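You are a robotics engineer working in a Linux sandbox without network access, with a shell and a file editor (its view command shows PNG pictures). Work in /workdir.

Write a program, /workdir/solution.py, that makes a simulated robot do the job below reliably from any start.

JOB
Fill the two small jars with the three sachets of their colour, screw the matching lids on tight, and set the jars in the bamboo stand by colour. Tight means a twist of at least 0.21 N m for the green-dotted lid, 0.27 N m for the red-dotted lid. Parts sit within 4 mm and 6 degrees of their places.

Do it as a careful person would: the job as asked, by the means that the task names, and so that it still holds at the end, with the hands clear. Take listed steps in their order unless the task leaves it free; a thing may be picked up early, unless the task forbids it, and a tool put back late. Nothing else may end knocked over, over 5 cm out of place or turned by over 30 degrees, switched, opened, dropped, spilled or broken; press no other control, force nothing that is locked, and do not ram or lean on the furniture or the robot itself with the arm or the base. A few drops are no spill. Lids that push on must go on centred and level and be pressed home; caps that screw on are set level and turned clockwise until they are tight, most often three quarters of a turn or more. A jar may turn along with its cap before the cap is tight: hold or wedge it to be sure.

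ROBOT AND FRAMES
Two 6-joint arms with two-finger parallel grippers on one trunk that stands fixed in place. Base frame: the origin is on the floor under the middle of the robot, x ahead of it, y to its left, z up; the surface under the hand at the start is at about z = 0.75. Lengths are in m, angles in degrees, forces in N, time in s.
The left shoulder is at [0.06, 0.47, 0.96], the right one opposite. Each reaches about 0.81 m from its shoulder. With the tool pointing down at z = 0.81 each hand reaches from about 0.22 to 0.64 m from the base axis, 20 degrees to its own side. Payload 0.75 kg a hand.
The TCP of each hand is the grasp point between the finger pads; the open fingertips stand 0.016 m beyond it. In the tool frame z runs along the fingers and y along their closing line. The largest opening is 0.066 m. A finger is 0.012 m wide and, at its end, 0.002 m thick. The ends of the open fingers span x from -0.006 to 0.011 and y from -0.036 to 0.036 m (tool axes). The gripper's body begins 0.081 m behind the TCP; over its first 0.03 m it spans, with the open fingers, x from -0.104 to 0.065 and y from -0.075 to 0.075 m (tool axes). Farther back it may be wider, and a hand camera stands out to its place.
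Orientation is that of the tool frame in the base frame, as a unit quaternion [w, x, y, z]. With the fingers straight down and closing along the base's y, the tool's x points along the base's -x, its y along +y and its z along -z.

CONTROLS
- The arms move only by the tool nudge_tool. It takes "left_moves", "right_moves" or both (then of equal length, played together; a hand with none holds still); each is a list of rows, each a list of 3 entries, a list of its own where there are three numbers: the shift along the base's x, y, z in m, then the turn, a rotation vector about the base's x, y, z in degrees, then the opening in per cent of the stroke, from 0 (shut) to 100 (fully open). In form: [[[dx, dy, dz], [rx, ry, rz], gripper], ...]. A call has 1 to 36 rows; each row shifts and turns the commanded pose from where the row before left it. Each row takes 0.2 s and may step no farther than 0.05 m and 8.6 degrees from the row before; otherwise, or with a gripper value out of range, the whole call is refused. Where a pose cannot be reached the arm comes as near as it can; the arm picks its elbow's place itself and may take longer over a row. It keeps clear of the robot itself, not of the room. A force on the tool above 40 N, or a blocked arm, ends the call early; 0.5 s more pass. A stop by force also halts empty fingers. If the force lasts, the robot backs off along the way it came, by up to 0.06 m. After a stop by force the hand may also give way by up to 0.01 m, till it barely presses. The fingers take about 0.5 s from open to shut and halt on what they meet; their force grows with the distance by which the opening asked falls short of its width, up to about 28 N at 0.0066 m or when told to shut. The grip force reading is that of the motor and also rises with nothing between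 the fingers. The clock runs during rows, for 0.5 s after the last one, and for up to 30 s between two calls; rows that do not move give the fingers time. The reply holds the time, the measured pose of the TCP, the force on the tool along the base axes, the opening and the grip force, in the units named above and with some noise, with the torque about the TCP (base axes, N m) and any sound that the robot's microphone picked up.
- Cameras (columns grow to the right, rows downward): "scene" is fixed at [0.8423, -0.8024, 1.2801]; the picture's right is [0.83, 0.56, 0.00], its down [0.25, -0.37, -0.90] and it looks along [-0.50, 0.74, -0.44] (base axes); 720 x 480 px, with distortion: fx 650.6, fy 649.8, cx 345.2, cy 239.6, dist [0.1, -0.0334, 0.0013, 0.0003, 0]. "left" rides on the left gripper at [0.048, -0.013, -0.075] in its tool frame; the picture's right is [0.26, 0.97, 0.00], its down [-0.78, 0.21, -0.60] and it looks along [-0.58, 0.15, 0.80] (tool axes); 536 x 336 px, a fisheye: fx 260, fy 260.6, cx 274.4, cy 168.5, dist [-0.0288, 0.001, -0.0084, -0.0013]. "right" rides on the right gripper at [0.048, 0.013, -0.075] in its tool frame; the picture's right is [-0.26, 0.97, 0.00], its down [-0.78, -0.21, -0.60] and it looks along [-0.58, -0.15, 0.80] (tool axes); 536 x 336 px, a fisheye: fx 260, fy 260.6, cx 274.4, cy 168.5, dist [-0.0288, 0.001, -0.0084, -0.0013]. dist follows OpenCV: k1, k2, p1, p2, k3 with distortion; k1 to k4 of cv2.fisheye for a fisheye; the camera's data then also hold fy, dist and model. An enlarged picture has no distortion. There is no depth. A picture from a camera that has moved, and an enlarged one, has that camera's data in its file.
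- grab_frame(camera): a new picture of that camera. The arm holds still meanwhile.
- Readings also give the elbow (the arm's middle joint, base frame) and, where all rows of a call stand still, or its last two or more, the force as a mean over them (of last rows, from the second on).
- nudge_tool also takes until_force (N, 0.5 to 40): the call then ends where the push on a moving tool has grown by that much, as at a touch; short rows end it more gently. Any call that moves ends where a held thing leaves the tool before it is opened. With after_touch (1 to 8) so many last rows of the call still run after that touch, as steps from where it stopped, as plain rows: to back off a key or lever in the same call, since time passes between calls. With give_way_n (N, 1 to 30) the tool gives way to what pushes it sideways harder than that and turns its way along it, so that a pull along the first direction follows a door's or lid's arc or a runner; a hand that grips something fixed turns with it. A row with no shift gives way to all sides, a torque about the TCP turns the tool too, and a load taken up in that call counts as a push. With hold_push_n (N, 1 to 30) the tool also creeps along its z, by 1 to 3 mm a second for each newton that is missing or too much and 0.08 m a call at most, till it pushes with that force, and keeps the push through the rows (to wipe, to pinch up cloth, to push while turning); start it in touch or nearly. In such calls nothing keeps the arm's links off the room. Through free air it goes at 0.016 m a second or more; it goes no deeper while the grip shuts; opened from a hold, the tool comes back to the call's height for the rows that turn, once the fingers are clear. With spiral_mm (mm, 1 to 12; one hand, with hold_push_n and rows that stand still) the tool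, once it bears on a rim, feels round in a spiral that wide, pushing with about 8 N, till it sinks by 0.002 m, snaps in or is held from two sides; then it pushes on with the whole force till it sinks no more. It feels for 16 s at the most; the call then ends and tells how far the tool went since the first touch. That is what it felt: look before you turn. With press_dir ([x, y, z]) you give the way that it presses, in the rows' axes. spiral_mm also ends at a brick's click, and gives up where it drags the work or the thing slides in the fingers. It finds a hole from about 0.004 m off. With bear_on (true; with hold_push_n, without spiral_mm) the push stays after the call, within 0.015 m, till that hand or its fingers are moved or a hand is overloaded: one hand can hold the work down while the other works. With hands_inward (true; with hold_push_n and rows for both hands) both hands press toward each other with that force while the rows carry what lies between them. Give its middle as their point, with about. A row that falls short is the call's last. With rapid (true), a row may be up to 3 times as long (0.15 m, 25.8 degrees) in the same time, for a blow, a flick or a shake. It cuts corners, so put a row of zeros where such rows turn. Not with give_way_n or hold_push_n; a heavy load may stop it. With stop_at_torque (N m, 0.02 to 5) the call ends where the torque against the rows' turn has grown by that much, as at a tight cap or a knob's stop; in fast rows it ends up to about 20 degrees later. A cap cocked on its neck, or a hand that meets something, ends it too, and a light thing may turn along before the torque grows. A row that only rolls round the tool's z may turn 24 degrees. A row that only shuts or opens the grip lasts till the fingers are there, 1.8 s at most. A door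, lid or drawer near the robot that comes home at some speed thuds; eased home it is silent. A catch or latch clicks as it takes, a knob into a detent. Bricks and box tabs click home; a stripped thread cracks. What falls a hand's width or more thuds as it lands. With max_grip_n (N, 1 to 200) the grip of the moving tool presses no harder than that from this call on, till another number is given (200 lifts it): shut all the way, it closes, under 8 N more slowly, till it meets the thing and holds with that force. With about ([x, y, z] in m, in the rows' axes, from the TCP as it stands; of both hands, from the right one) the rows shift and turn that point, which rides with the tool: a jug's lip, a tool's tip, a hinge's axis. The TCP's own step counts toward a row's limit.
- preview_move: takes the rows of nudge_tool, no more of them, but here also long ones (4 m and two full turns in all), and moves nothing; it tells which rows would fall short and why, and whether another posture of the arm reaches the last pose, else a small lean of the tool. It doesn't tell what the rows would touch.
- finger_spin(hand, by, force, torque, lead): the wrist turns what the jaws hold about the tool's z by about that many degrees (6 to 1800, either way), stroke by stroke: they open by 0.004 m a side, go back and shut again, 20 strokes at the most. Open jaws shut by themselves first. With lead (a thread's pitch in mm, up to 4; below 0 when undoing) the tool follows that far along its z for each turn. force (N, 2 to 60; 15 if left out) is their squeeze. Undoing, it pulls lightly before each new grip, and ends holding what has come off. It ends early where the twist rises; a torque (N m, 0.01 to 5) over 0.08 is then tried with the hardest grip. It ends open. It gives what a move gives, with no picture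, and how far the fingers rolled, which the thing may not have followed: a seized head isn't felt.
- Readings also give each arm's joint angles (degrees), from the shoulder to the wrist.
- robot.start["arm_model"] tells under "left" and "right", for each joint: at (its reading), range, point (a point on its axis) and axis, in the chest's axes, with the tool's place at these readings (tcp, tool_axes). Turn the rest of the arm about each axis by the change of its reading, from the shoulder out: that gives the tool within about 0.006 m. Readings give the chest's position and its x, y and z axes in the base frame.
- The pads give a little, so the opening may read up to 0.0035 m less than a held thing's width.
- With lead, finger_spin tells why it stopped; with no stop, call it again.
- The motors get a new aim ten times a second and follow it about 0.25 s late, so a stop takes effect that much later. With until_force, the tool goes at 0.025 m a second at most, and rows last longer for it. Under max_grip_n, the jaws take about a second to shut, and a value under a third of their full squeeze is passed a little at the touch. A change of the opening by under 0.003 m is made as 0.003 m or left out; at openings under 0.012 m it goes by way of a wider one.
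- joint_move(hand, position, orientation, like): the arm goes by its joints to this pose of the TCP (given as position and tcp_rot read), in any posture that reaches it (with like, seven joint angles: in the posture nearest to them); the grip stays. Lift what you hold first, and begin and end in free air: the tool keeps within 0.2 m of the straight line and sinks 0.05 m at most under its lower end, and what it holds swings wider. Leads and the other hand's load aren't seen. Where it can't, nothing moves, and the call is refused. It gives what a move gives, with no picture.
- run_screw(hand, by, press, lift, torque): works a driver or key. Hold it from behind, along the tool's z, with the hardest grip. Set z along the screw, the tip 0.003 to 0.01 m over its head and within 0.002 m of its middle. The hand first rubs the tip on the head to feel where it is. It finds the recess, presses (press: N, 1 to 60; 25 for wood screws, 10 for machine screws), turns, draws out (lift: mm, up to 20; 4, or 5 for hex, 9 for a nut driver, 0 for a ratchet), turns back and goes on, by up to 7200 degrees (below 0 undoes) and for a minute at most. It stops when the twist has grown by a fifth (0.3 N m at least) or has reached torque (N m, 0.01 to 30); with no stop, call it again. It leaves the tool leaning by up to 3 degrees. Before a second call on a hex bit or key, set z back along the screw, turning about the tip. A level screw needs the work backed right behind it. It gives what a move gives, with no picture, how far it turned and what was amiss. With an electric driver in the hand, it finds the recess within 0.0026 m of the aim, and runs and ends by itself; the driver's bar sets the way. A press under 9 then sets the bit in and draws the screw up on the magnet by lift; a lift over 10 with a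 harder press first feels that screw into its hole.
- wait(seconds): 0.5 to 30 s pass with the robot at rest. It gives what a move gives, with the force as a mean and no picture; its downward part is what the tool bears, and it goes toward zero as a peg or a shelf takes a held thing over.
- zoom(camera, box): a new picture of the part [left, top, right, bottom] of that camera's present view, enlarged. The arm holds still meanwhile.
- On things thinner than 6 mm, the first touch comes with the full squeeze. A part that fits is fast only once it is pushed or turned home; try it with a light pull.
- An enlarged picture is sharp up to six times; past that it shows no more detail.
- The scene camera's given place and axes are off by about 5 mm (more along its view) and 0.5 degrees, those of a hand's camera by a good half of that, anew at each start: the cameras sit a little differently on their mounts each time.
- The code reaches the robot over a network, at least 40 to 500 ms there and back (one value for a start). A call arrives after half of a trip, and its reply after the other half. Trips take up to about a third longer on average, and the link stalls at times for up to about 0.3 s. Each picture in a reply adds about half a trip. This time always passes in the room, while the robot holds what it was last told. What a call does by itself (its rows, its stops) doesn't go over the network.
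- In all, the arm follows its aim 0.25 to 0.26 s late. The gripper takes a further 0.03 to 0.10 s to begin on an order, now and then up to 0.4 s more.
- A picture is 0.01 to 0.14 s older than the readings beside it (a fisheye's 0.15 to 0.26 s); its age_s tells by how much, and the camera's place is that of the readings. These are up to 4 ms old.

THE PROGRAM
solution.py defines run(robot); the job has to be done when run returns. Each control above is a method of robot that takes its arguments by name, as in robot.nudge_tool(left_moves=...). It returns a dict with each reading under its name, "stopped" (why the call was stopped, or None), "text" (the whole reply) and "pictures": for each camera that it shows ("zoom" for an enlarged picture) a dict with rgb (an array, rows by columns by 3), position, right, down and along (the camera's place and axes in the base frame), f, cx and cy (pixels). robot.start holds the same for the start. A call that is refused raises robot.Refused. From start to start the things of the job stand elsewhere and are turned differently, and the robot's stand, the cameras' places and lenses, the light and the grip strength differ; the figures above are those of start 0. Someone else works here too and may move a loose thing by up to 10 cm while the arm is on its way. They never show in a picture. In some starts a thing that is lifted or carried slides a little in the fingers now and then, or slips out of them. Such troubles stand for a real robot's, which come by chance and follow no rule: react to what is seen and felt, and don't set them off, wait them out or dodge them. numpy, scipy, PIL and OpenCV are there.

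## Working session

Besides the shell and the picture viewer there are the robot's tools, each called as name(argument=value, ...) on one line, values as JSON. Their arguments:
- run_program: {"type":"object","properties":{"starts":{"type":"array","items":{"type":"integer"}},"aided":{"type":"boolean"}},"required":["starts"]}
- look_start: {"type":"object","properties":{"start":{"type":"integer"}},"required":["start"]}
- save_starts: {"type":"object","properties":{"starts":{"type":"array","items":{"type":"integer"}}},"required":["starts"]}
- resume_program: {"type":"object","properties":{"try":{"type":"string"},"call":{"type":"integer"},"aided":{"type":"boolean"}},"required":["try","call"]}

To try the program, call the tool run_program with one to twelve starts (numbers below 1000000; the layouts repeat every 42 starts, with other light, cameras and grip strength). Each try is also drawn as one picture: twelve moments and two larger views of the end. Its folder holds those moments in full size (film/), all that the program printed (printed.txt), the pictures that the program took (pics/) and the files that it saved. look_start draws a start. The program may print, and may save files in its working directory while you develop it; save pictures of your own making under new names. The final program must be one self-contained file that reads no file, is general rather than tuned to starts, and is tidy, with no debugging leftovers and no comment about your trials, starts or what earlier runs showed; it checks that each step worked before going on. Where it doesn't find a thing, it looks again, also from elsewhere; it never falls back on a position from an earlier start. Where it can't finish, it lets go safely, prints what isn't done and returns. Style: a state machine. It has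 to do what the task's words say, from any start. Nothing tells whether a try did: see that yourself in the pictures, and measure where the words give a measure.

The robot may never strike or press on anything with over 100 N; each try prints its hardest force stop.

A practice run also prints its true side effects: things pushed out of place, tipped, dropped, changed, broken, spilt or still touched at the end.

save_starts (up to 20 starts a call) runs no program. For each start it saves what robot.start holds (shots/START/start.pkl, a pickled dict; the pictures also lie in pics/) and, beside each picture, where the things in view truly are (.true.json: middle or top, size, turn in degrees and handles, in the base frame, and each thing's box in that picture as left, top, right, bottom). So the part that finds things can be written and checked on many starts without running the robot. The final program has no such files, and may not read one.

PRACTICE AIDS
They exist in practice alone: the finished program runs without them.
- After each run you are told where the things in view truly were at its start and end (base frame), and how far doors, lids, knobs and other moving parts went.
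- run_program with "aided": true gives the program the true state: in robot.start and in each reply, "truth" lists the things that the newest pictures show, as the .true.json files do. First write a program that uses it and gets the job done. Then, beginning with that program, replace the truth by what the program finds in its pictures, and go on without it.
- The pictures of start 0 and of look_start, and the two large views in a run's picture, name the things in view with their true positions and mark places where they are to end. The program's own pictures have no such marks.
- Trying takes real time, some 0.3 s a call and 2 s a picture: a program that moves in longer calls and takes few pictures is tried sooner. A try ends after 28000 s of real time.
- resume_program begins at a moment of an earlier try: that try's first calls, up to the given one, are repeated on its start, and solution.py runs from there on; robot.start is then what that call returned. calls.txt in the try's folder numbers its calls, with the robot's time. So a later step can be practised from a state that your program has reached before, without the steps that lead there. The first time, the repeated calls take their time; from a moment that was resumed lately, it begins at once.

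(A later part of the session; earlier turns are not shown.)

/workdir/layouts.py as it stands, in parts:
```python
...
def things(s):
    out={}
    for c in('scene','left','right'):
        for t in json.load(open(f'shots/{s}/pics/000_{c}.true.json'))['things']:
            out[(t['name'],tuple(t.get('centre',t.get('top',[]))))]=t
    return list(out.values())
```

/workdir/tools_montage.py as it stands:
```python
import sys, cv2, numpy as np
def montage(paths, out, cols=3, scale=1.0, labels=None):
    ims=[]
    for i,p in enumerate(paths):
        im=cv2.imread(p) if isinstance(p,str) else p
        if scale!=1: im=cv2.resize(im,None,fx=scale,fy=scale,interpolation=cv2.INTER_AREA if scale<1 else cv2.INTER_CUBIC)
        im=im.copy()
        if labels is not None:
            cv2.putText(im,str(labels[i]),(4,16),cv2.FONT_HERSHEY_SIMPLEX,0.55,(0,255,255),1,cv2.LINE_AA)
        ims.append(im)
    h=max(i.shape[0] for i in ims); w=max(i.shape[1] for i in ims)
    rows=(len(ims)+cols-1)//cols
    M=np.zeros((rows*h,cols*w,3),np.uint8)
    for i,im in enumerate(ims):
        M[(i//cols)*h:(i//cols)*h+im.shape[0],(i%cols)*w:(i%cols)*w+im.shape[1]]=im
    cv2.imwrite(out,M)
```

```bash
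cd /workdir && cat src/40_scene.py src/dev.py src/exp.py devdata.py layouts.py
```

```text
# ---------------------------------------------------------------- where things are

class Thing:
    """Something that stands on the table; place holds its x, y and yaw."""

    def __init__(self, name, outline, radius, middle, is_round=True):
        self.name, self.outline, self.radius, self.middle, self.is_round = name, outline, radius, middle, is_round
        self.place, self.slots, self.known = None, None, False

    @property
    def pose(self):
        return on_table(self.place, self.place[2])

    def at(self, height):
        return np.array([self.place[0], self.place[1], TABLE + height])

    def fit(self, picture, pose, reach):
        """Its sighting in a picture, searched for within reach of a pose."""
        pose, score = match(picture, self.outline, pose, reach, max(MM, reach / 15))
        spread = (0.01, 0.01, 0.01, 0.05, 0.05, 0.001 if self.is_round else 0.1)
        return Sighting(picture, self.outline, pose, spread)


class Scene:
    """The things' places and the errors of the arms' readings, estimated together by a Kalman filter."""

    ARM_SPREAD = np.r_[np.array([1, 0.7, 0.7, 2, 2, 2]) * DEG, [3 * MM] * 3, [0.3 * DEG] * 3]
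    VIEW_NOISE = np.r_[[0.4 * MM] * 3, [0.08 * DEG] * 3]

    def __init__(self, arms, things):
        self.state = np.zeros(12 * len(arms) + 3 * len(things))
        self.doubt = np.diag(np.r_[np.tile(self.ARM_SPREAD, len(arms)), np.ones(3 * len(things))] ** 2)
        self.last_joints = {arm: arm.joints for arm in arms}
        for i, arm in enumerate(arms):
            arm.slots = np.arange(12 * i, 12 * i + 12)
            arm.calibration = self.state[12 * i:12 * i + 12]
        for i, thing in enumerate(things):
            first = 12 * len(arms) + 3 * i
            thing.slots, thing.place = np.arange(first, first + 3), self.state[first:first + 3]

    def put(self, thing, pose):
        """Forget where a thing has been seen and expect it at a pose."""
        thing.place[:] = *pose[:2, 3], 0 if thing.is_round else heading(pose[:3, 0])
        thing.known = True
        self.doubt[thing.slots] = self.doubt[:, thing.slots] = 0
        self.doubt[thing.slots, thing.slots] = 0.05 ** 2, 0.05 ** 2, 0.3 ** 2

    def absorb(self, arm, sighting, thing=None):
        """Take in a sighting of a thing, or else of the arm's fingertips. Refuses one that doesn't agree."""
        q = sighting.picture.joints
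        self.doubt[arm.slots[:6], arm.slots[:6]] += (0.08 * DEG) ** 2 * np.abs(q - self.last_joints[arm])
        self.last_joints[arm] = q
        slots = np.r_[arm.slots, thing.slots] if thing else arm.slots
        back = inverse(sighting.in_camera)

        def miss(values):
            tool = arm.true_tool(q, values)
            pose = on_table(values[12:14], values[14]) if thing else tool
            return difference(back @ inverse(tool @ arm.true_mount(values)) @ pose, np.eye(4))

        lever = np.kron(np.eye(2), back[:3, :3])
        lever[:3, 3:] = np.cross(back[:3, 3], back[:3, :3].T).T
        noise = np.linalg.inv(sighting.information) + lever @ np.diag(self.VIEW_NOISE ** 2) @ lever.T
        noise[5, 5] += 1 if thing and thing.is_round else 0
        change = np.zeros_like(self.state)
        for _ in range(3):
            values = (self.state + change)[slots]
            now = miss(values)
            slopes = np.stack([(miss(values + d) - now) / 1e-6 for d in np.eye(len(slots)) * 1e-6], 1)
            surprise = slopes @ change[slots] - now
            weight = np.linalg.inv(slopes @ self.doubt[np.ix_(slots, slots)] @ slopes.T + noise)
            gain = self.doubt[:, slots] @ slopes.T @ weight
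            change = gain @ surprise
        sighting.oddness = np.sqrt(surprise @ weight @ surprise)
        if sighting.oddness > 7:
            return False
        self.state += change
        self.doubt -= gain @ slopes @ self.doubt[slots]
        self.doubt = (self.doubt + self.doubt.T) / 2
        return True


# ---- development only
import pickle, sys, traceback
np.set_printoptions(suppress=True, linewidth=200, precision=2)
class Tap:
    def __init__(s, robot):
        s._r = robot; s.start = robot.start; s.Refused = robot.Refused; s.log = []; s.npic = 3
    def __getattr__(s, name):
        f = getattr(s._r, name)
        def g(**k):
            r = f(**k)
            s.log.append((name, k, {a: ({c: {x: y for x, y in p.items() if x != 'rgb'} for c, p in b.items()} if a == 'pictures' else b) for a, b in r.items()}))
            return r
        return g
    def save(s):
        pickle.dump(s.log, open('log.pkl', 'wb'))
        pickle.dump({k: v for k, v in s.start.items()}, open('start.pkl', 'wb'))
def dev_run(robot, body):
    import contextlib
    tap = Tap(robot)
    with open('out.txt', 'w') as f, contextlib.redirect_stdout(f):
        try: body(tap)
        except BaseException: traceback.print_exc(file=f); print(traceback.format_exc()[-300:], file=sys.stderr)
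        finally: tap.save()
def truth(robot, name): return [t for t in robot.start['truth'] if name in t['name']]
def show(arm, goal, tag=''):
    d = difference(arm.pose, goal); r = arm.reading
    print(tag, arm.side, 't', r['time_s'], 'n', len(arm.robot.log), 'miss', d[:3] * 1000, d[3:] / DEG, 'F', r[arm.side + '_force'], 'T', r[arm.side + '_wrist_torque'], 'open', arm.opening, r[arm.side + '_grasp_force'], r['stopped'] or '')
class W: pass
def setup(robot):
    w=W(); w.robot=robot; w.L,w.R=Arm(robot,'left'),Arm(robot,'right')
    w.lids={c:Thing(c+' lid',lid_outline(c),0.045,0.015) for c in COLOURS}
    w.jars={c:Thing(c+' jar',jar_outline(c),0.06,0.08) for c in COLOURS}
    w.stand=Thing('stand',stand_outline,0.1,0.015,False)
    w.rack=Thing('rack',rack_outline,0.1,0.02,False)
    w.scene=Scene([w.L,w.R],[*w.lids.values(),*w.jars.values(),w.stand,w.rack])
    T=robot.zoom(camera='scene',box=[0,0,720,480])['truth']+robot.start['truth']
    w.T=T
    for c in COLOURS:
        t=[t for t in T if c+'-dotted' in t['name']][0]; w.scene.put(w.lids[c],on_table(t['centre']))
    t=[t for t in T if 'stand' in t['name']][0]; w.scene.put(w.stand,on_table(t['centre'],t['yaw']*DEG))
    t=[t for t in T if 'rack' in t['name']][0]; w.scene.put(w.rack,on_table(t['centre'],t['yaw']*DEG))
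    js=sorted(set(tuple(t['centre']) for t in T if t['name']=='small jar'),key=lambda c:c[1])
    w.scene.put(w.jars['green'],on_table(js[0])); w.scene.put(w.jars['red'],on_table(js[-1]))
    return w
def view_pose(arm,point,distance,yaw,pitch=0.0,slant=15*DEG):
    axes=tool_axes(yaw,pitch); ray=axes@np.array([-np.sin(slant),0,np.cos(slant)])
    return frame(point-ray*distance-axes@(arm.mount[:3,3]*[1,0,1]),axes)
def fingers(w,a):
    p=a.zoom(apply(a.pose,[0.003,0,0.012]),0.05)
    s=Sighting(p,finger_outline(a.opening),a.true_tool(p.joints),(0.005,)*3+(0.01,)*3,(30,10,4))
    ok=s.cover>0.6 and w.scene.absorb(a,s); print('fingers',a.side,'%.2f'%s.cover,ok,a.calibration[6:9]*1000)
def sight(w,a,t,reach=0.025,fresh=False):
    a.lens.pose=a.pose@a.true_mount()
    if not a.lens.contains(a.lens.pixels(t.at(t.middle)),25): return False
    p=a.zoom(t.at(t.middle),t.radius+reach/2); s=t.fit(p,t.pose,reach); old=t.place.copy(); ok=False
    if s.cover>0.6:
        if fresh: w.scene.put(t,s.pose)
        ok=w.scene.absorb(a,s,t)
    print('  sight',a.side,t.name,'cover %.2f'%s.cover,ok,'odd %.1f'%getattr(s,'oddness',-1),'moved',(t.place-old)[:2]*1000,'at',t.place[:2]*1000)
    return ok
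def calibrate(w,a,things,point):
    first=True
    b=a.bearing(point)
    for dyaw,pitch,d in((0,0,0.30),(50,0,0.28),(-50,0,0.28),(0,30,0.30),(0,-10,0.26),(40,30,0.3),(-40,30,0.3)):
        g=view_pose(a,point,d,b+dyaw*DEG,pitch*DEG)
        if not a.reaches(g) or g[2,3]<0.925: continue
        a.move(g); show(a,g)
        if first: fingers(w,a); first=False
        for t in things: sight(w,a,t)
    sd=np.sqrt(np.diag(w.scene.doubt))[a.slots]
    print('cal',a.calibration[:6]/DEG,a.calibration[6:9]*1000,'sd',sd[:6]/DEG)
def snap(w,a=None,point=None,r=0.12):
    sc=Picture(w.robot.start['pictures']['scene'])
    point=a.pose[:3,3] if point is None else point
    u=sc.pixels(point); h=sc.focal[0]*r/np.linalg.norm(point-sc.eye); u=np.clip(u,[h*1.5,h],sc.size-[h*1.5,h])
    r=w.robot.zoom(camera='scene',box=[max(0,u[0]-1.5*h),max(0,u[1]-h),min(720,u[0]+1.5*h),min(480,u[1]+h)])
    return r.get('truth')
def tt(T,*names):
    for t in T or []:
        if any(n in t['name'] for n in names): print('    T',t['name'],t['centre'],'yaw',t.get('yaw'),'tilt',t.get('tilt'),{k:v for k,v in t.items() if k not in('name','centre','yaw','tilt','size','foot_top_z','box')})
def fix_jars(w):
    R=w.R; p=R.look(); sc=0
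    for c,o in(('green','red'),('red','green')):
        sc+=match(p,w.jars[c].outline,w.jars[c].pose,0.02)[1]-match(p,w.jars[o].outline,w.jars[c].pose,0.02)[1]
    if sc<0:
        a,b=w.jars['green'].pose,w.jars['red'].pose; w.scene.put(w.jars['green'],b); w.scene.put(w.jars['red'],a)
def see_jar(w,a,jar):
    b=a.bearing(jar.at(0))
    for dy in(0,40):
        g=view_pose(a,jar.at(0.08),0.24,b+dy*DEG,10*DEG,25*DEG); a.move(g); sight(w,a,jar)
def pick_lid(w,lid,yaw):
    R=w.R
    g=frame(lid.at(0.17),tool_axes(yaw)); R.move(g); sight(w,R,lid)
    g=frame(lid.at(0.06),tool_axes(yaw)); R.move(g,within=MM); sight(w,R,lid,0.008,True)
    g=frame(lid.at(0.04),tool_axes(yaw)); R.move(g,within=0.8*MM,speed=0.05)
    g=frame(lid.at(0.0205),tool_axes(yaw)); R.move(g,within=0.8*MM,speed=0.03)
    R.set_grip(0); show(R,g,'shut')
    g=frame(lid.at(0.17),tool_axes(yaw)); R.move(g); show(R,g,'lifted')
def held(w,lid):
    R=w.R; p=R.zoom(apply(R.pose,[0,0,0.005]),0.045); s=Sighting(p,lid.outline,R.pose@frame([0,0,0.02],np.diag([-1.,1,-1])),(0.005,)*3+(0.1,0.1,0.001),(25,10,4)); h=inverse(R.pose)@s.pose
    print('held cover',s.cover,'dot',apply(h,Z*DOT_HEIGHT)*1000,'axis',h[:3,2]/DEG); return h
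def state(w,lid,jar):
    T=snap(w,None,jar.at(0.1),0.08) or []; out=''
    for t in T:
        if lid.name.split()[0] in t['name'] or (t['name']=='small jar' and np.linalg.norm(np.array(t['centre'][:2])-jar.place[:2])<0.04): out+=' %s %s y%d t%d'%(t['name'][-3:],[round(1000*x) for x in t['centre']],t['yaw'],t['tilt'])
    return out
def carry_jar(w,jar,spot,pitch=0.0):
    R=w.R; ax=tool_axes(R.bearing(jar.at(0)),pitch)
    R.move(frame(jar.at(0.19),ax),within=MM); R.move(frame(jar.at(0.16),ax),within=MM,speed=0.05)
    g=frame(jar.at(0.131),ax); R.move(g,within=MM,speed=0.04); R.set_grip(0); show(R,g,'jar shut'); snap(w,R); R.look()
    R.move(frame(jar.at(0.30),ax)); show(R,g,'up'); ax=tool_axes(R.bearing(np.array(spot)),pitch)
    R.move(frame((*spot,TABLE+0.30),ax),frame((*spot,TABLE+0.145),ax),within=MM); tt(snap(w,R),'jar')
    g=frame((*spot,TABLE+0.130),ax); R.move(g,speed=0.02,learn=False); show(R,g,'down'); R.set_grip(0.066); R.move(shifted(g,Z*0.08),speed=0.08)
    w.scene.put(jar,on_table(spot)); tt(snap(w,R),'jar')
def preview(a,poses):
    rows=[]; c=a.command
    for p in poses:
        d=difference(p,c); rows.append([d[:3].tolist(),(d[3:]/DEG).tolist(),a.grip]); c=p
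    return a.robot.preview_move(**{a.side+'_moves':rows})

def dump(w,name):
    import base64
    d=dict(state=w.scene.state,doubt=w.scene.doubt,arms=[{k:getattr(a,k) for k in('lag','lag_doubt','ways','command','grip','joints','mount')} for a in(w.L,w.R)],start=getattr(w,'start0',w.robot.start))
    pickle.dump(d,open(name+'.pkl','wb')); print('DUMP',name,'call',len(w.robot.log))
def sachets(T,near,r=0.05):
    for t in T or []:
        if 'sachet' in t['name'] and 'rack' not in t['name'] and np.linalg.norm(np.array(t['centre'][:2])-near[:2])<r or t['name']=='small jar' and np.linalg.norm(np.array(t['centre'][:2])-near[:2])<r: print('    T',t['name'][-6:],t['centre'],'yaw',t.get('yaw'),'tilt',t.get('tilt'),t['foot_top_z'])
def injar(T,J,r=0.05):
    out=[]
    for t in T or []:
        if t['name']=='small jar' and np.linalg.norm(apply(inverse(J),t['centre'])[:2])<r: c=np.array(t['centre']); out.append('jar %s t%d'%(apply(inverse(J),c)*1000,t['tilt']))
    for t in T or []:
        if 'slim' in t['name'] and np.linalg.norm(apply(inverse(J),t['centre'])[:2])<r: out.append('%s y%d t%d'%(np.round((np.array(t['centre'])-c)@J[:3,:3]*1000),wrap(t['yaw']*DEG-heading(J[:3,0]),np.pi)/DEG,t['tilt']))
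    print('    T',' | '.join(out))
def side_take(w,jar):
    R=w.R; b=R.bearing(jar.at(0)); ax=tool_axes(b,83*DEG); p=jar.at(0)-level(b)*0.006
    R.move(frame(p+Z*0.25,tool_axes(b,40*DEG))); R.swing(frame(p+Z*0.25,ax)); R.move(frame(p+Z*0.17,ax),within=MM)
    g=frame(p+Z*0.085,ax); R.move(g,speed=0.05,within=MM); sight(w,R,jar,0.008); R.set_grip(0,200); show(R,g,'side shut')
    return inverse(R.pose)@on_table(jar.place,b)
from lib import *
import pickle,glob,json
np.set_printoptions(suppress=True,linewidth=220,precision=2)
class Rb: pass
def load(run):
    """arms and list of (call index, camera, data dict with path)"""
    r=Rb(); r.start=pickle.load(open(run+'/start.pkl','rb')); log=pickle.load(open(run+'/log.pkl','rb'))
    files=sorted(glob.glob(run+'/pics/*.png'),key=lambda f:int(f.split('/')[-1].split('_')[0]))[3:]; pics={}; fi=0; last=r.start
    for i,(n,k,rep) in enumerate(log):
        if 'left_position' in rep: last=rep
        for c,p in (rep.get('pictures') or {}).items():
            pics[i+1]=(k.get('camera'),dict(p,path=files[fi]),last); fi+=1
    return {h:Arm(r,h) for h in('left','right')},pics,log,r.start
def pic(arms,entry):
    cam,d,last=entry; d=dict(d,rgb=cv2.imread(d['path'])[...,::-1])
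    if cam=='scene': return Picture(d)
    a=arms[cam]; a._take(last); return a._picture(d)
def draw(p,outline,pose,im=None,col=(255,0,255)):
    im=np.ascontiguousarray(p.rgb[...,::-1].astype(np.uint8)) if im is None else im
    for k,pts,o in outline(apply(inverse(pose),p.eye)):
        if len(pts):
            for u in p.pixels(apply(pose,pts)): cv2.circle(im,(int(u[0]*16),int(u[1]*16)),20,col,-1,cv2.LINE_AA,4)
    return im
import json,glob,numpy as np
def things(s):
    out={}
    for c in('scene','left','right'):
        for t in json.load(open(f'shots/{s}/pics/000_{c}.true.json'))['things']:
            out[(t['name'],tuple(t.get('centre',t.get('top',[]))))]=t
    return list(out.values())
```

View /workdir/start0/pics/000_scene.png

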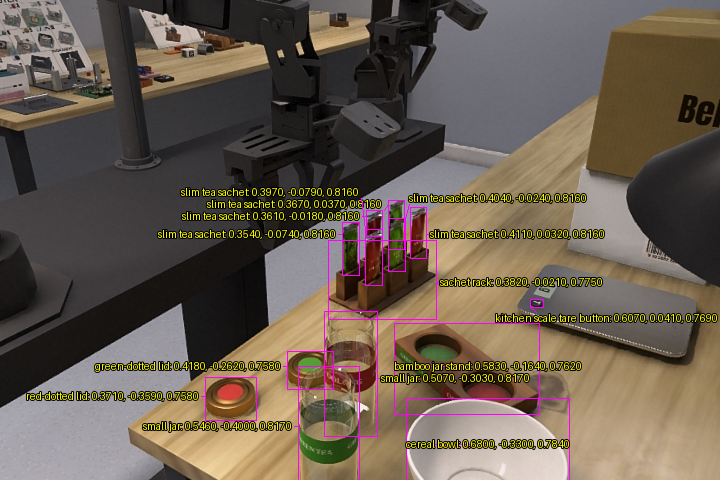

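View /workdir/tmp/lay0.png

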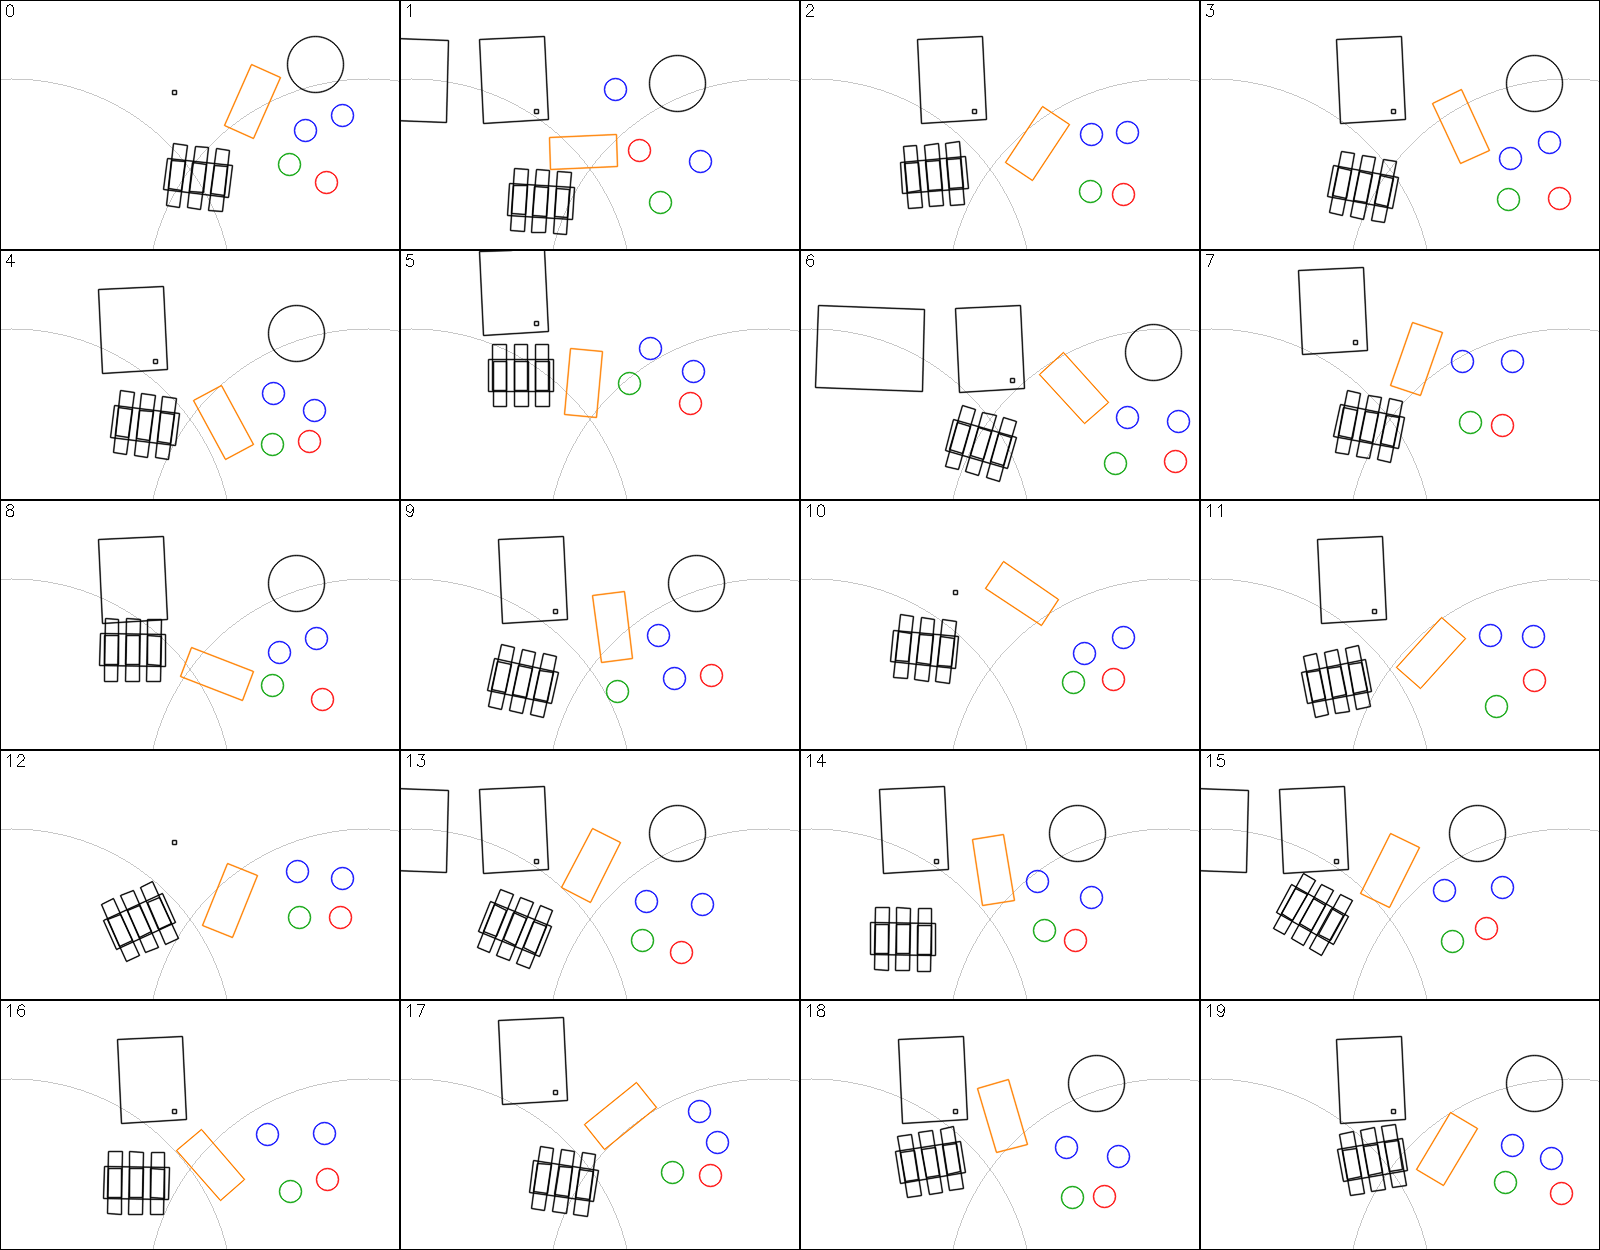

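```bash
cd /workdir && cat body.py && python3 -c "
from layouts import *
for t in things(0): print({k:v for k,v in t.items() if k!='box'})
" && ls runs && cat mont.py && cat runs/016*/out.txt | tail -40
```

```text
def body(robot):
    L,R=Arm(robot,'left'),Arm(robot,'right'); rng=np.random.default_rng(int(robot.start['left_position'][0]*1e4))
    data=[]
    for gl,gr in((frame((0.36,0.08,0.98),tool_axes(-60*DEG,35*DEG)),frame((0.42,-0.33,0.96),tool_axes(20*DEG,0))),(frame((0.36,0.15,0.97),tool_axes(-85*DEG,35*DEG)),frame((0.38,-0.15,0.97),tool_axes(50*DEG,65*DEG)))):
        L.move(gl); R.swing(gr); R._take(R.reading); L._take(R.reading)
        home={a:a.joints.copy() for a in(L,R)}
        for i in range(70):
            rows={}; rec={}; n=2 if i%10<7 else 5
            for a in(L,R):
                q=a.joints; sl=a._lead(q,np.ones(6))-a._lead(q,np.zeros(6))
                way=np.where(np.abs(q-home[a])>0.8*DEG,np.sign(home[a]-q),rng.choice([-1,1],6)); ex=rng.uniform(-0.3,0.6,6)*DEG
                c=q+a._lead(q,np.zeros(6))+way*(sl+ex); p=a.forward(c); d=difference(p,a.command); m=1 if n==2 else 4
                rec[a]=(a.side,n,q.copy(),a.solve(a.command,q),c); a.command=p
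                rows[a.side+'_moves']=[[(d[:3]/m).tolist(),(d[3:]/m/DEG).tolist(),100]]*m+[[[0,0,0],[0,0,0],100]]
            r=robot.nudge_tool(**rows)
            for a in(L,R): a._take(r); data.append(rec[a]+(a.joints.copy(),r['time_s'],np.delete(r[a.side+'_joint angles'],2)*DEG*a.signs))
    pickle.dump(data,open('data.pkl','wb'))
def run(robot): dev_run(robot,body)
{'name': 'bamboo jar stand', 'centre': [0.583, -0.164, 0.762], 'size': [0.176, 0.084, 0.024], 'yaw': -24.0, 'tilt': 0, 'foot_top_z': [0.75, 0.774]}
{'name': 'small jar', 'centre': [0.546, -0.4, 0.817], 'size': [0.058, 0.058, 0.134], 'yaw': -121.0, 'tilt': 0, 'foot_top_z': [0.75, 0.884]}
{'name': 'slim tea sachet', 'centre': [0.367, 0.037, 0.816], 'size': [0.036, 0.12, 0.007], 'yaw': -97.0, 'tilt': 90, 'foot_top_z': [0.756, 0.876]}
{'name': 'slim tea sachet', 'centre': [0.354, -0.074, 0.816], 'size': [0.036, 0.12, 0.007], 'yaw': -97.0, 'tilt': 90, 'foot_top_z': [0.756, 0.876]}
{'name': 'slim tea sachet', 'centre': [0.404, -0.024, 0.816], 'size': [0.036, 0.12, 0.007], 'yaw': -97.0, 'tilt': 90, 'foot_top_z': [0.756, 0.876]}
{'name': 'small jar', 'centre': [0.507, -0.303, 0.817], 'size': [0.058, 0.058, 0.134], 'yaw': 137.0, 'tilt': 0, 'foot_top_z': [0.75, 0.884]}
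{'name': 'slim tea sachet', 'centre': [0.361, -0.018, 0.816], 'size': [0.036, 0.12, 0.007], 'yaw': -97.0, 'tilt': 90, 'foot_top_z': [0.756, 0.876]}
{'name': 'slim tea sachet', 'centre': [0.411, 0.032, 0.816], 'size': [0.036, 0.12, 0.007], 'yaw': -97.0, 'tilt': 90, 'foot_top_z': [0.756, 0.876]}
{'name': 'slim tea sachet', 'centre': [0.397, -0.079, 0.816], 'size': [0.036, 0.12, 0.007], 'yaw': -97.0, 'tilt': 90, 'foot_top_z': [0.756, 0.876]}
{'name': 'green-dotted lid', 'centre': [0.418, -0.262, 0.758], 'size': [0.06, 0.06, 0.016], 'yaw': -85.0, 'tilt': 0, 'foot_top_z': [0.75, 0.766]}
{'name': 'red-dotted lid', 'centre': [0.371, -0.359, 0.758], 'size': [0.06, 0.06, 0.016], 'yaw': -94.0, 'tilt': 0, 'foot_top_z': [0.75, 0.766]}
{'name': 'sachet rack', 'centre': [0.382, -0.021, 0.775], 'size': [0.172, 0.084, 0.05], 'yaw': -97.0, 'tilt': 0, 'foot_top_z': [0.75, 0.8]}
{'name': 'cereal bowl', 'centre': [0.68, -0.33, 0.784], 'size': [0.15, 0.148, 0.068], 'yaw': -90.0, 'tilt': 0, 'foot_top_z': [0.75, 0.818]}
{'name': 'kitchen scale tare button', 'centre': [0.607, 0.041, 0.769], 'handles': [[0.607, 0.041, 0.771]], 'moves': 'slides', 'axis': [0.0, 0.0, -1.0], 'now': -0.0, 'shut_open': [0.0, 0.002]}
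003_start0
004_start11
004_start2
004_start4
005_start2
006_start12
006_start2
006_start21
006_start34
007_start2
008_start2
009_start2
010_start2
011_start2
012_start2
013_start12
013_start2
013_start34
014_start2
015_start2
016_start2
016_start4
import sys
from devdata import *
from tools_montage import montage
run=sys.argv[1]; a,b=int(sys.argv[2]),int(sys.argv[3]); cams=sys.argv[4].split(','); cols=int(sys.argv[5]) if len(sys.argv)>5 else 4; sc=float(sys.argv[6]) if len(sys.argv)>6 else 0.7
arms,pics,log,start=load('runs/'+run)
ids=[i for i in pics if a<=i<=b and pics[i][0] in cams]
montage([pics[i][1]['path'] for i in ids],'tmp/m.png',cols,sc,[f'{i} {pics[i][0]}' for i in ids]); print(ids)
```

```bash
cd /workdir && ls runs/015_start2 | head -20; ls -la runs/015_start2/*.py 2>/dev/null; ls tmp; cat runs/015_start2/out.txt | cut -c1-230 | tail -75
```

```text
calls.txt
film
film.png
green.pkl
log.pkl
out.txt
pics
printed.txt
red.pkl
solution.py
start.pkl
-rw-r--r-- 1 agent agent 41110 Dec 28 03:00 runs/015_start2/solution.py
a.png
an1.pkl
finger.pkl
lagrows.pkl
lay0.png
lay1.png
m.png
m1.png
m2.png
  sight right green jar cover 0.83 True odd 2.6 moved [ 3.39 -6.6 ] at [ 504.39 -368.6 ]
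  sight right green jar cover 0.87 True odd 2.9 moved [-0.28 -0.63] at [ 504.11 -369.23]
  sight right red jar cover 0.87 True odd 2.4 moved [ 2.52 -6.87] at [ 497.52 -272.87]
  sight right red jar cover 0.87 True odd 2.6 moved [ 0.   -0.74] at [ 497.52 -273.61]
fingers left 0.96 True [-0.09  0.84 -3.55]
  sight left rack cover 1.00 True odd 0.8 moved [13.45  5.81] at [402.45 152.81]
  sight left stand cover 0.71 True odd 4.1 moved [-4.45  4.49] at [ 474.3  -126.95]
  sight left rack cover 0.97 True odd 1.8 moved [-0.27 -0.38] at [386.85 145.03]
  sight left stand cover 1.00 True odd 5.5 moved [-0.53  0.29] at [ 473.58 -126.4 ]
  sight left rack cover 1.00 True odd 4.1 moved [ 2.   -1.68] at [388.31 144.  ]
  sight left stand cover 0.99 True odd 2.7 moved [0.06 0.58] at [ 474.77 -128.08]
  sight left rack cover 1.00 True odd 4.0 moved [2.29 0.98] at [391.36 145.46]
  sight left stand cover 0.10 False odd -1.0 moved [0. 0.] at [ 475.36 -127.31]
  sight left rack cover 0.99 True odd 1.1 moved [0.04 0.03] at [391.41 145.5 ]
  sight left stand cover 0.78 False odd 11.9 moved [0. 0.] at [ 475.36 -127.23]
  sight right red jar cover 0.73 True odd 2.1 moved [0.61 1.33] at [ 496.13 -267.93]
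side shut right t 68.8 n 52 miss [-0.42  2.16 -1.84] [0.4  0.13 0.06] F [-5.1, -2.4, 8.8] T [-0.16, 0.48, 0.07] open 0.0573 26.6 
station right t 76.4 n 55 miss [ 0.63 -0.29 -0.23] [-0.16 -0.09 -0.28] F [-2.1, -0.5, -8.9] T [0.07, -0.03, -0.06] open 0.0573 26.1 
left sees jar 0.0 [ -2.48 -20.34  -5.47] [ -2.48 -20.34  71.53] [ 0.   0.  57.3]
DUMP red call 62
shut left t 100.1 n 69 miss [-0.71 -1.17  1.69] [ 0.01 -0.13 -0.38] F [0.4, -0.1, -0.9] T [0.05, 0.01, -0.08] open 0.0059 8.9 
over left t 112.4 n 76 miss [-0.27 -0.34  0.06] [ 0.1  -0.13  0.09] F [7.4, -12.3, 2.0] T [0.19, 0.27, 0.0] open 0.0059 9.5 
    T jar [-4.38  2.65 76.54] t14 | [ -1.  -7. 130.] y0 t75
entry left t 116.1 n 80 miss [-0.44  0.12 -2.97] [ 0.07  0.29 -0.14] F [9.4, -14.9, 2.7] T [0.22, 0.23, 0.0] open 0.0059 8.9 
past left t 118.0 n 81 miss [ 0.16 -0.67 -0.13] [-0.06  0.18 -0.08] F [2.6, -1.7, 5.8] T [0.25, 0.24, 0.01] open 0.0059 9.2 
in left t 121.2 n 82 miss [-0.43 -0.92  0.41] [0.01 0.07 0.07] F [2.5, -1.9, 5.2] T [0.24, 0.22, 0.04] open 0.0059 8.6 
    T jar [-4.38  2.39 77.51] t14 | [-1. -6. 27.] y0 t75
    T jar [-4.38  2.39 77.51] t14 | [-1.  7. -2.] y-10 t76
shut left t 140.3 n 95 miss [ 2.01 -0.24  3.3 ] [-0.24 -0.31  0.29] F [-0.6, -1.7, 0.2] T [0.02, -0.26, 0.17] open 0.0059 9.1 
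over left t 153.8 n 103 miss [-0.39 -1.1   1.2 ] [-0.27 -0.05  0.08] F [7.8, -15.0, 3.3] T [0.32, 0.1, 0.03] open 0.0059 9.0 
    T jar [-4.99  2.63 79.65] t14 | [  0.  -9. 126.] y0 t74 | [ 0.  7. -2.] y-10 t77
entry left t 157.4 n 107 miss [-0.91 -0.8  -1.13] [ 0.35 -0.12 -0.11] F [-5.6, 9.0, -0.2] T [0.22, 0.25, -0.04] open 0.0059 8.6 
past left t 159.6 n 108 miss [-0.05 -1.08  0.76] [-0.25 -0.07  0.07] F [2.8, -2.0, 5.7] T [0.24, 0.26, -0.01] open 0.0059 9.3 
in left t 162.8 n 109 miss [-0.3  -0.5   0.69] [-0.01  0.16 -0.21] F [1.9, -3.3, 4.7] T [0.27, 0.2, 0.05] open 0.0059 8.6 
    T jar [-4.99  2.63 79.65] t14 | [-0. -9. 24.] y0 t75 | [ 0.  7. -2.] y-10 t77
    T jar [-4.99  2.63 79.65] t12 | [-0.  1. -2.] y-4 t73 | [ 1. 11. -1.] y-4 t77
shut left t 184.1 n 124 miss [ 0.7  -0.26  0.37] [-0.07 -0.11  0.14] F [-4.9, 4.2, 2.6] T [-0.05, 0.16, 0.02] open 0.0059 9.5 
over left t 197.7 n 132 miss [ 0.53 -0.33  0.45] [-0.06 -0.23  0.06] F [10.0, -14.7, 1.9] T [-0.19, -0.2, 0.03] open 0.0059 9.4 
    T jar [-4.99  2.63 79.65] t12 | [-1. -0. -2.] y-4 t73 | [ 0. 10. -1.] y-4 t77 | [  1.  -6. 127.] y0 t75
entry left t 201.5 n 136 miss [-0.88 -1.08 -0.97] [ 0.34 -0.14 -0.15] F [-5.4, 10.0, -2.7] T [0.25, 0.2, -0.01] open 0.0059 9.2 
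past left t 203.7 n 137 miss [-0.36 -0.58  2.1 ] [-0.14 -0.09  0.09] F [2.0, -2.3, 5.0] T [0.24, 0.23, -0.02] open 0.0059 9.4 
in left t 207.1 n 138 miss [ 0.06 -0.9   0.9 ] [-0.54 -0.23  0.15] F [2.1, -2.8, 5.1] T [0.27, 0.25, 0.02] open 0.0059 9.6 
    T jar [-4.99  2.63 79.65] t12 | [-0. -1. -2.] y-4 t73 | [ 1.  9. -2.] y-4 t77 | [  1. -13.  26.] y0 t76
    T jar [-4.99  2.63 79.65] t9 | [-0.  1. -2.] y-6 t75 | [ 1. 13. -1.] y-6 t83 | [ 2. -7. -3.] y-6 t75
    T jar [-6.04  6.61 67.  ] t0 | [-1. -3. -2.] y-4 t88 | [ 1.  9. -2.] y-4 t96 | [  1. -10.  -2.] y-4 t87
  sight right green jar cover 0.68 True odd 3.4 moved [ 0.63 -0.36] at [ 503.74 -364.04]
side shut right t 253.4 n 164 miss [ 0.25 -0.33 -1.2 ] [-0.09 -0.05 -0.11] F [4.8, -0.1, 0.7] T [-0.01, 0.0, 0.02] open 0.0567 26.1 
station right t 260.2 n 166 miss [-0.46 -0.01 -0.06] [-0.08 -0.06  0.13] F [-4.0, -4.2, 6.3] T [-0.29, 0.26, -0.07] open 0.0567 26.3 
left sees jar 0.0 [ -2.63 -21.05  -0.01] [ -2.63 -21.05  76.99] [ 0.  -0.  57.3]
DUMP green call 169
shut left t 279.2 n 177 miss [0.24 0.52 1.71] [-0.01 -0.33 -0.03] F [6.2, -3.4, -0.1] T [-0.07, 0.31, -0.12] open 0.0059 8.7 
over left t 292.8 n 185 miss [ 0.06 -0.37  1.02] [-0.25 -0.18 -0.14] F [6.0, -19.6, 4.2] T [0.28, 0.03, 0.1] open 0.0059 8.9 
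    T jar [-2.29  2.05 67.07] t1 | [ -2.  -6. 141.] y0 t89
entry left t 296.4 n 189 miss [-0.79 -0.38  0.26] [-0.05 -0.03 -0.09] F [7.0, -21.5, 3.5] T [0.28, 0.17, 0.11] open 0.0059 8.5 
past left t 298.6 n 190 miss [ 1.43 -0.19  1.4 ] [-0.13 -0.02 -0.1 ] F [2.1, -4.5, 5.8] T [0.28, 0.17, 0.11] open 0.0059 8.3 
in left t 302.0 n 191 miss [-1.43 -0.78  1.06] [ 0.1  -0.33 -0.12] F [0.5, -3.6, 4.2] T [0.35, 0.04, 0.09] open 0.0059 8.5 
    T jar [-2.29  2.05 66.07] t1 | [-3. -2. 40.] y0 t85
    T jar [-2.29  2.05 66.07] t1 | [-1.  2. -2.] y-9 t84
shut left t 324.9 n 207 miss [ 0.75 -0.9   2.53] [-0.42 -0.42  0.2 ] F [7.9, -5.3, 0.1] T [0.11, 0.17, -0.19] open 0.0059 9.3 
over left t 334.8 n 212 miss [-0.24 -0.13 -0.28] [-0.05 -0.09  0.16] F [-8.0, 19.7, -6.8] T [-0.19, -0.15, -0.11] open 0.0059 9.6 
    T jar [-2.29  2.05 65.07] t0 | [-0.  4. -2.] y-21 t85 | [ -4.  -6. 140.] y0 t89
entry left t 338.4 n 216 miss [ 0.03 -1.19  3.72] [-0.38 -0.29 -0.07] F [0.4, 0.2, 3.9] T [0.23, 0.22, 0.09] open 0.0059 9.7 
past left t 340.8 n 217 miss [ 2.22 -1.36  4.32] [-0.73 -0.58  0.13] F [0.8, -2.6, 4.3] T [-0.3, -0.13, -0.07] open 0.0062 8.1 
in left t 344.2 n 218 miss [ 3.56 -0.93  9.54] [-0.86 -0.76  0.12] F [4.1, -7.4, 8.7] T [0.18, 0.01, 0.08] open 0.0062 7.9 
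    T jar [-9.67  0.12 61.08] t3 | [ 0.  3. -2.] y-21 t89 | [ 27.   2. 100.] y-5 t84
    T jar [-3.88  0.82 61.07] t3 | [-3. -5. -2.] y-17 t95
shut left t 367.6 n 234 miss [-0.88 -0.72 -0.09] [-0.16  0.32 -0.12] F [1.6, 0.1, 5.6] T [-0.05, 0.22, -0.15] open 0.0059 8.2 
over left t 381.1 n 242 miss [ 0.83 -0.16  0.66] [-0.12 -0.18  0.26] F [7.8, -19.6, 2.4] T [0.1, 0.06, 0.04] open 0.0059 8.2 
    T jar [-2.29  2.05 63.07] t3 | [-4. -7. -3.] y-9 t94 | [ -2.  -4. 147.] y0 t91
entry left t 384.9 n 246 miss [ 1.51  1.12 -0.  ] [ 0.1   0.05 -0.11] F [-7.2, 19.5, -5.5] T [-0.23, -0.13, -0.12] open 0.0059 8.5 
past left t 387.1 n 247 miss [ 0.57 -0.08  1.36] [-0.12 -0.23  0.15] F [2.9, -4.7, 4.8] T [0.19, 0.14, 0.09] open 0.0062 9.0 
in left t 390.5 n 248 miss [ 2.95 -1.38 11.27] [-1.41 -0.96  0.12] F [2.3, -5.2, 9.0] T [0.22, -0.02, 0.08] open 0.0065 6.4 
    T jar [-4.49  1.61 59.07] t10 | [-3. -4. -6.] y-37 t103 | [ 11.  -4. 105.] y-2 t84
    T jar [-3.7   2.23 60.07] t11 | [-4. -8. -4.] y-23 t101 | [ 3.  1. -2.] y-23 t107
    T jar [ 0.13 16.32 67.  ] t0 | [ -6. -11.  -2.] y-23 t88 | [ 1.  3. -3.] y-23 t102
```

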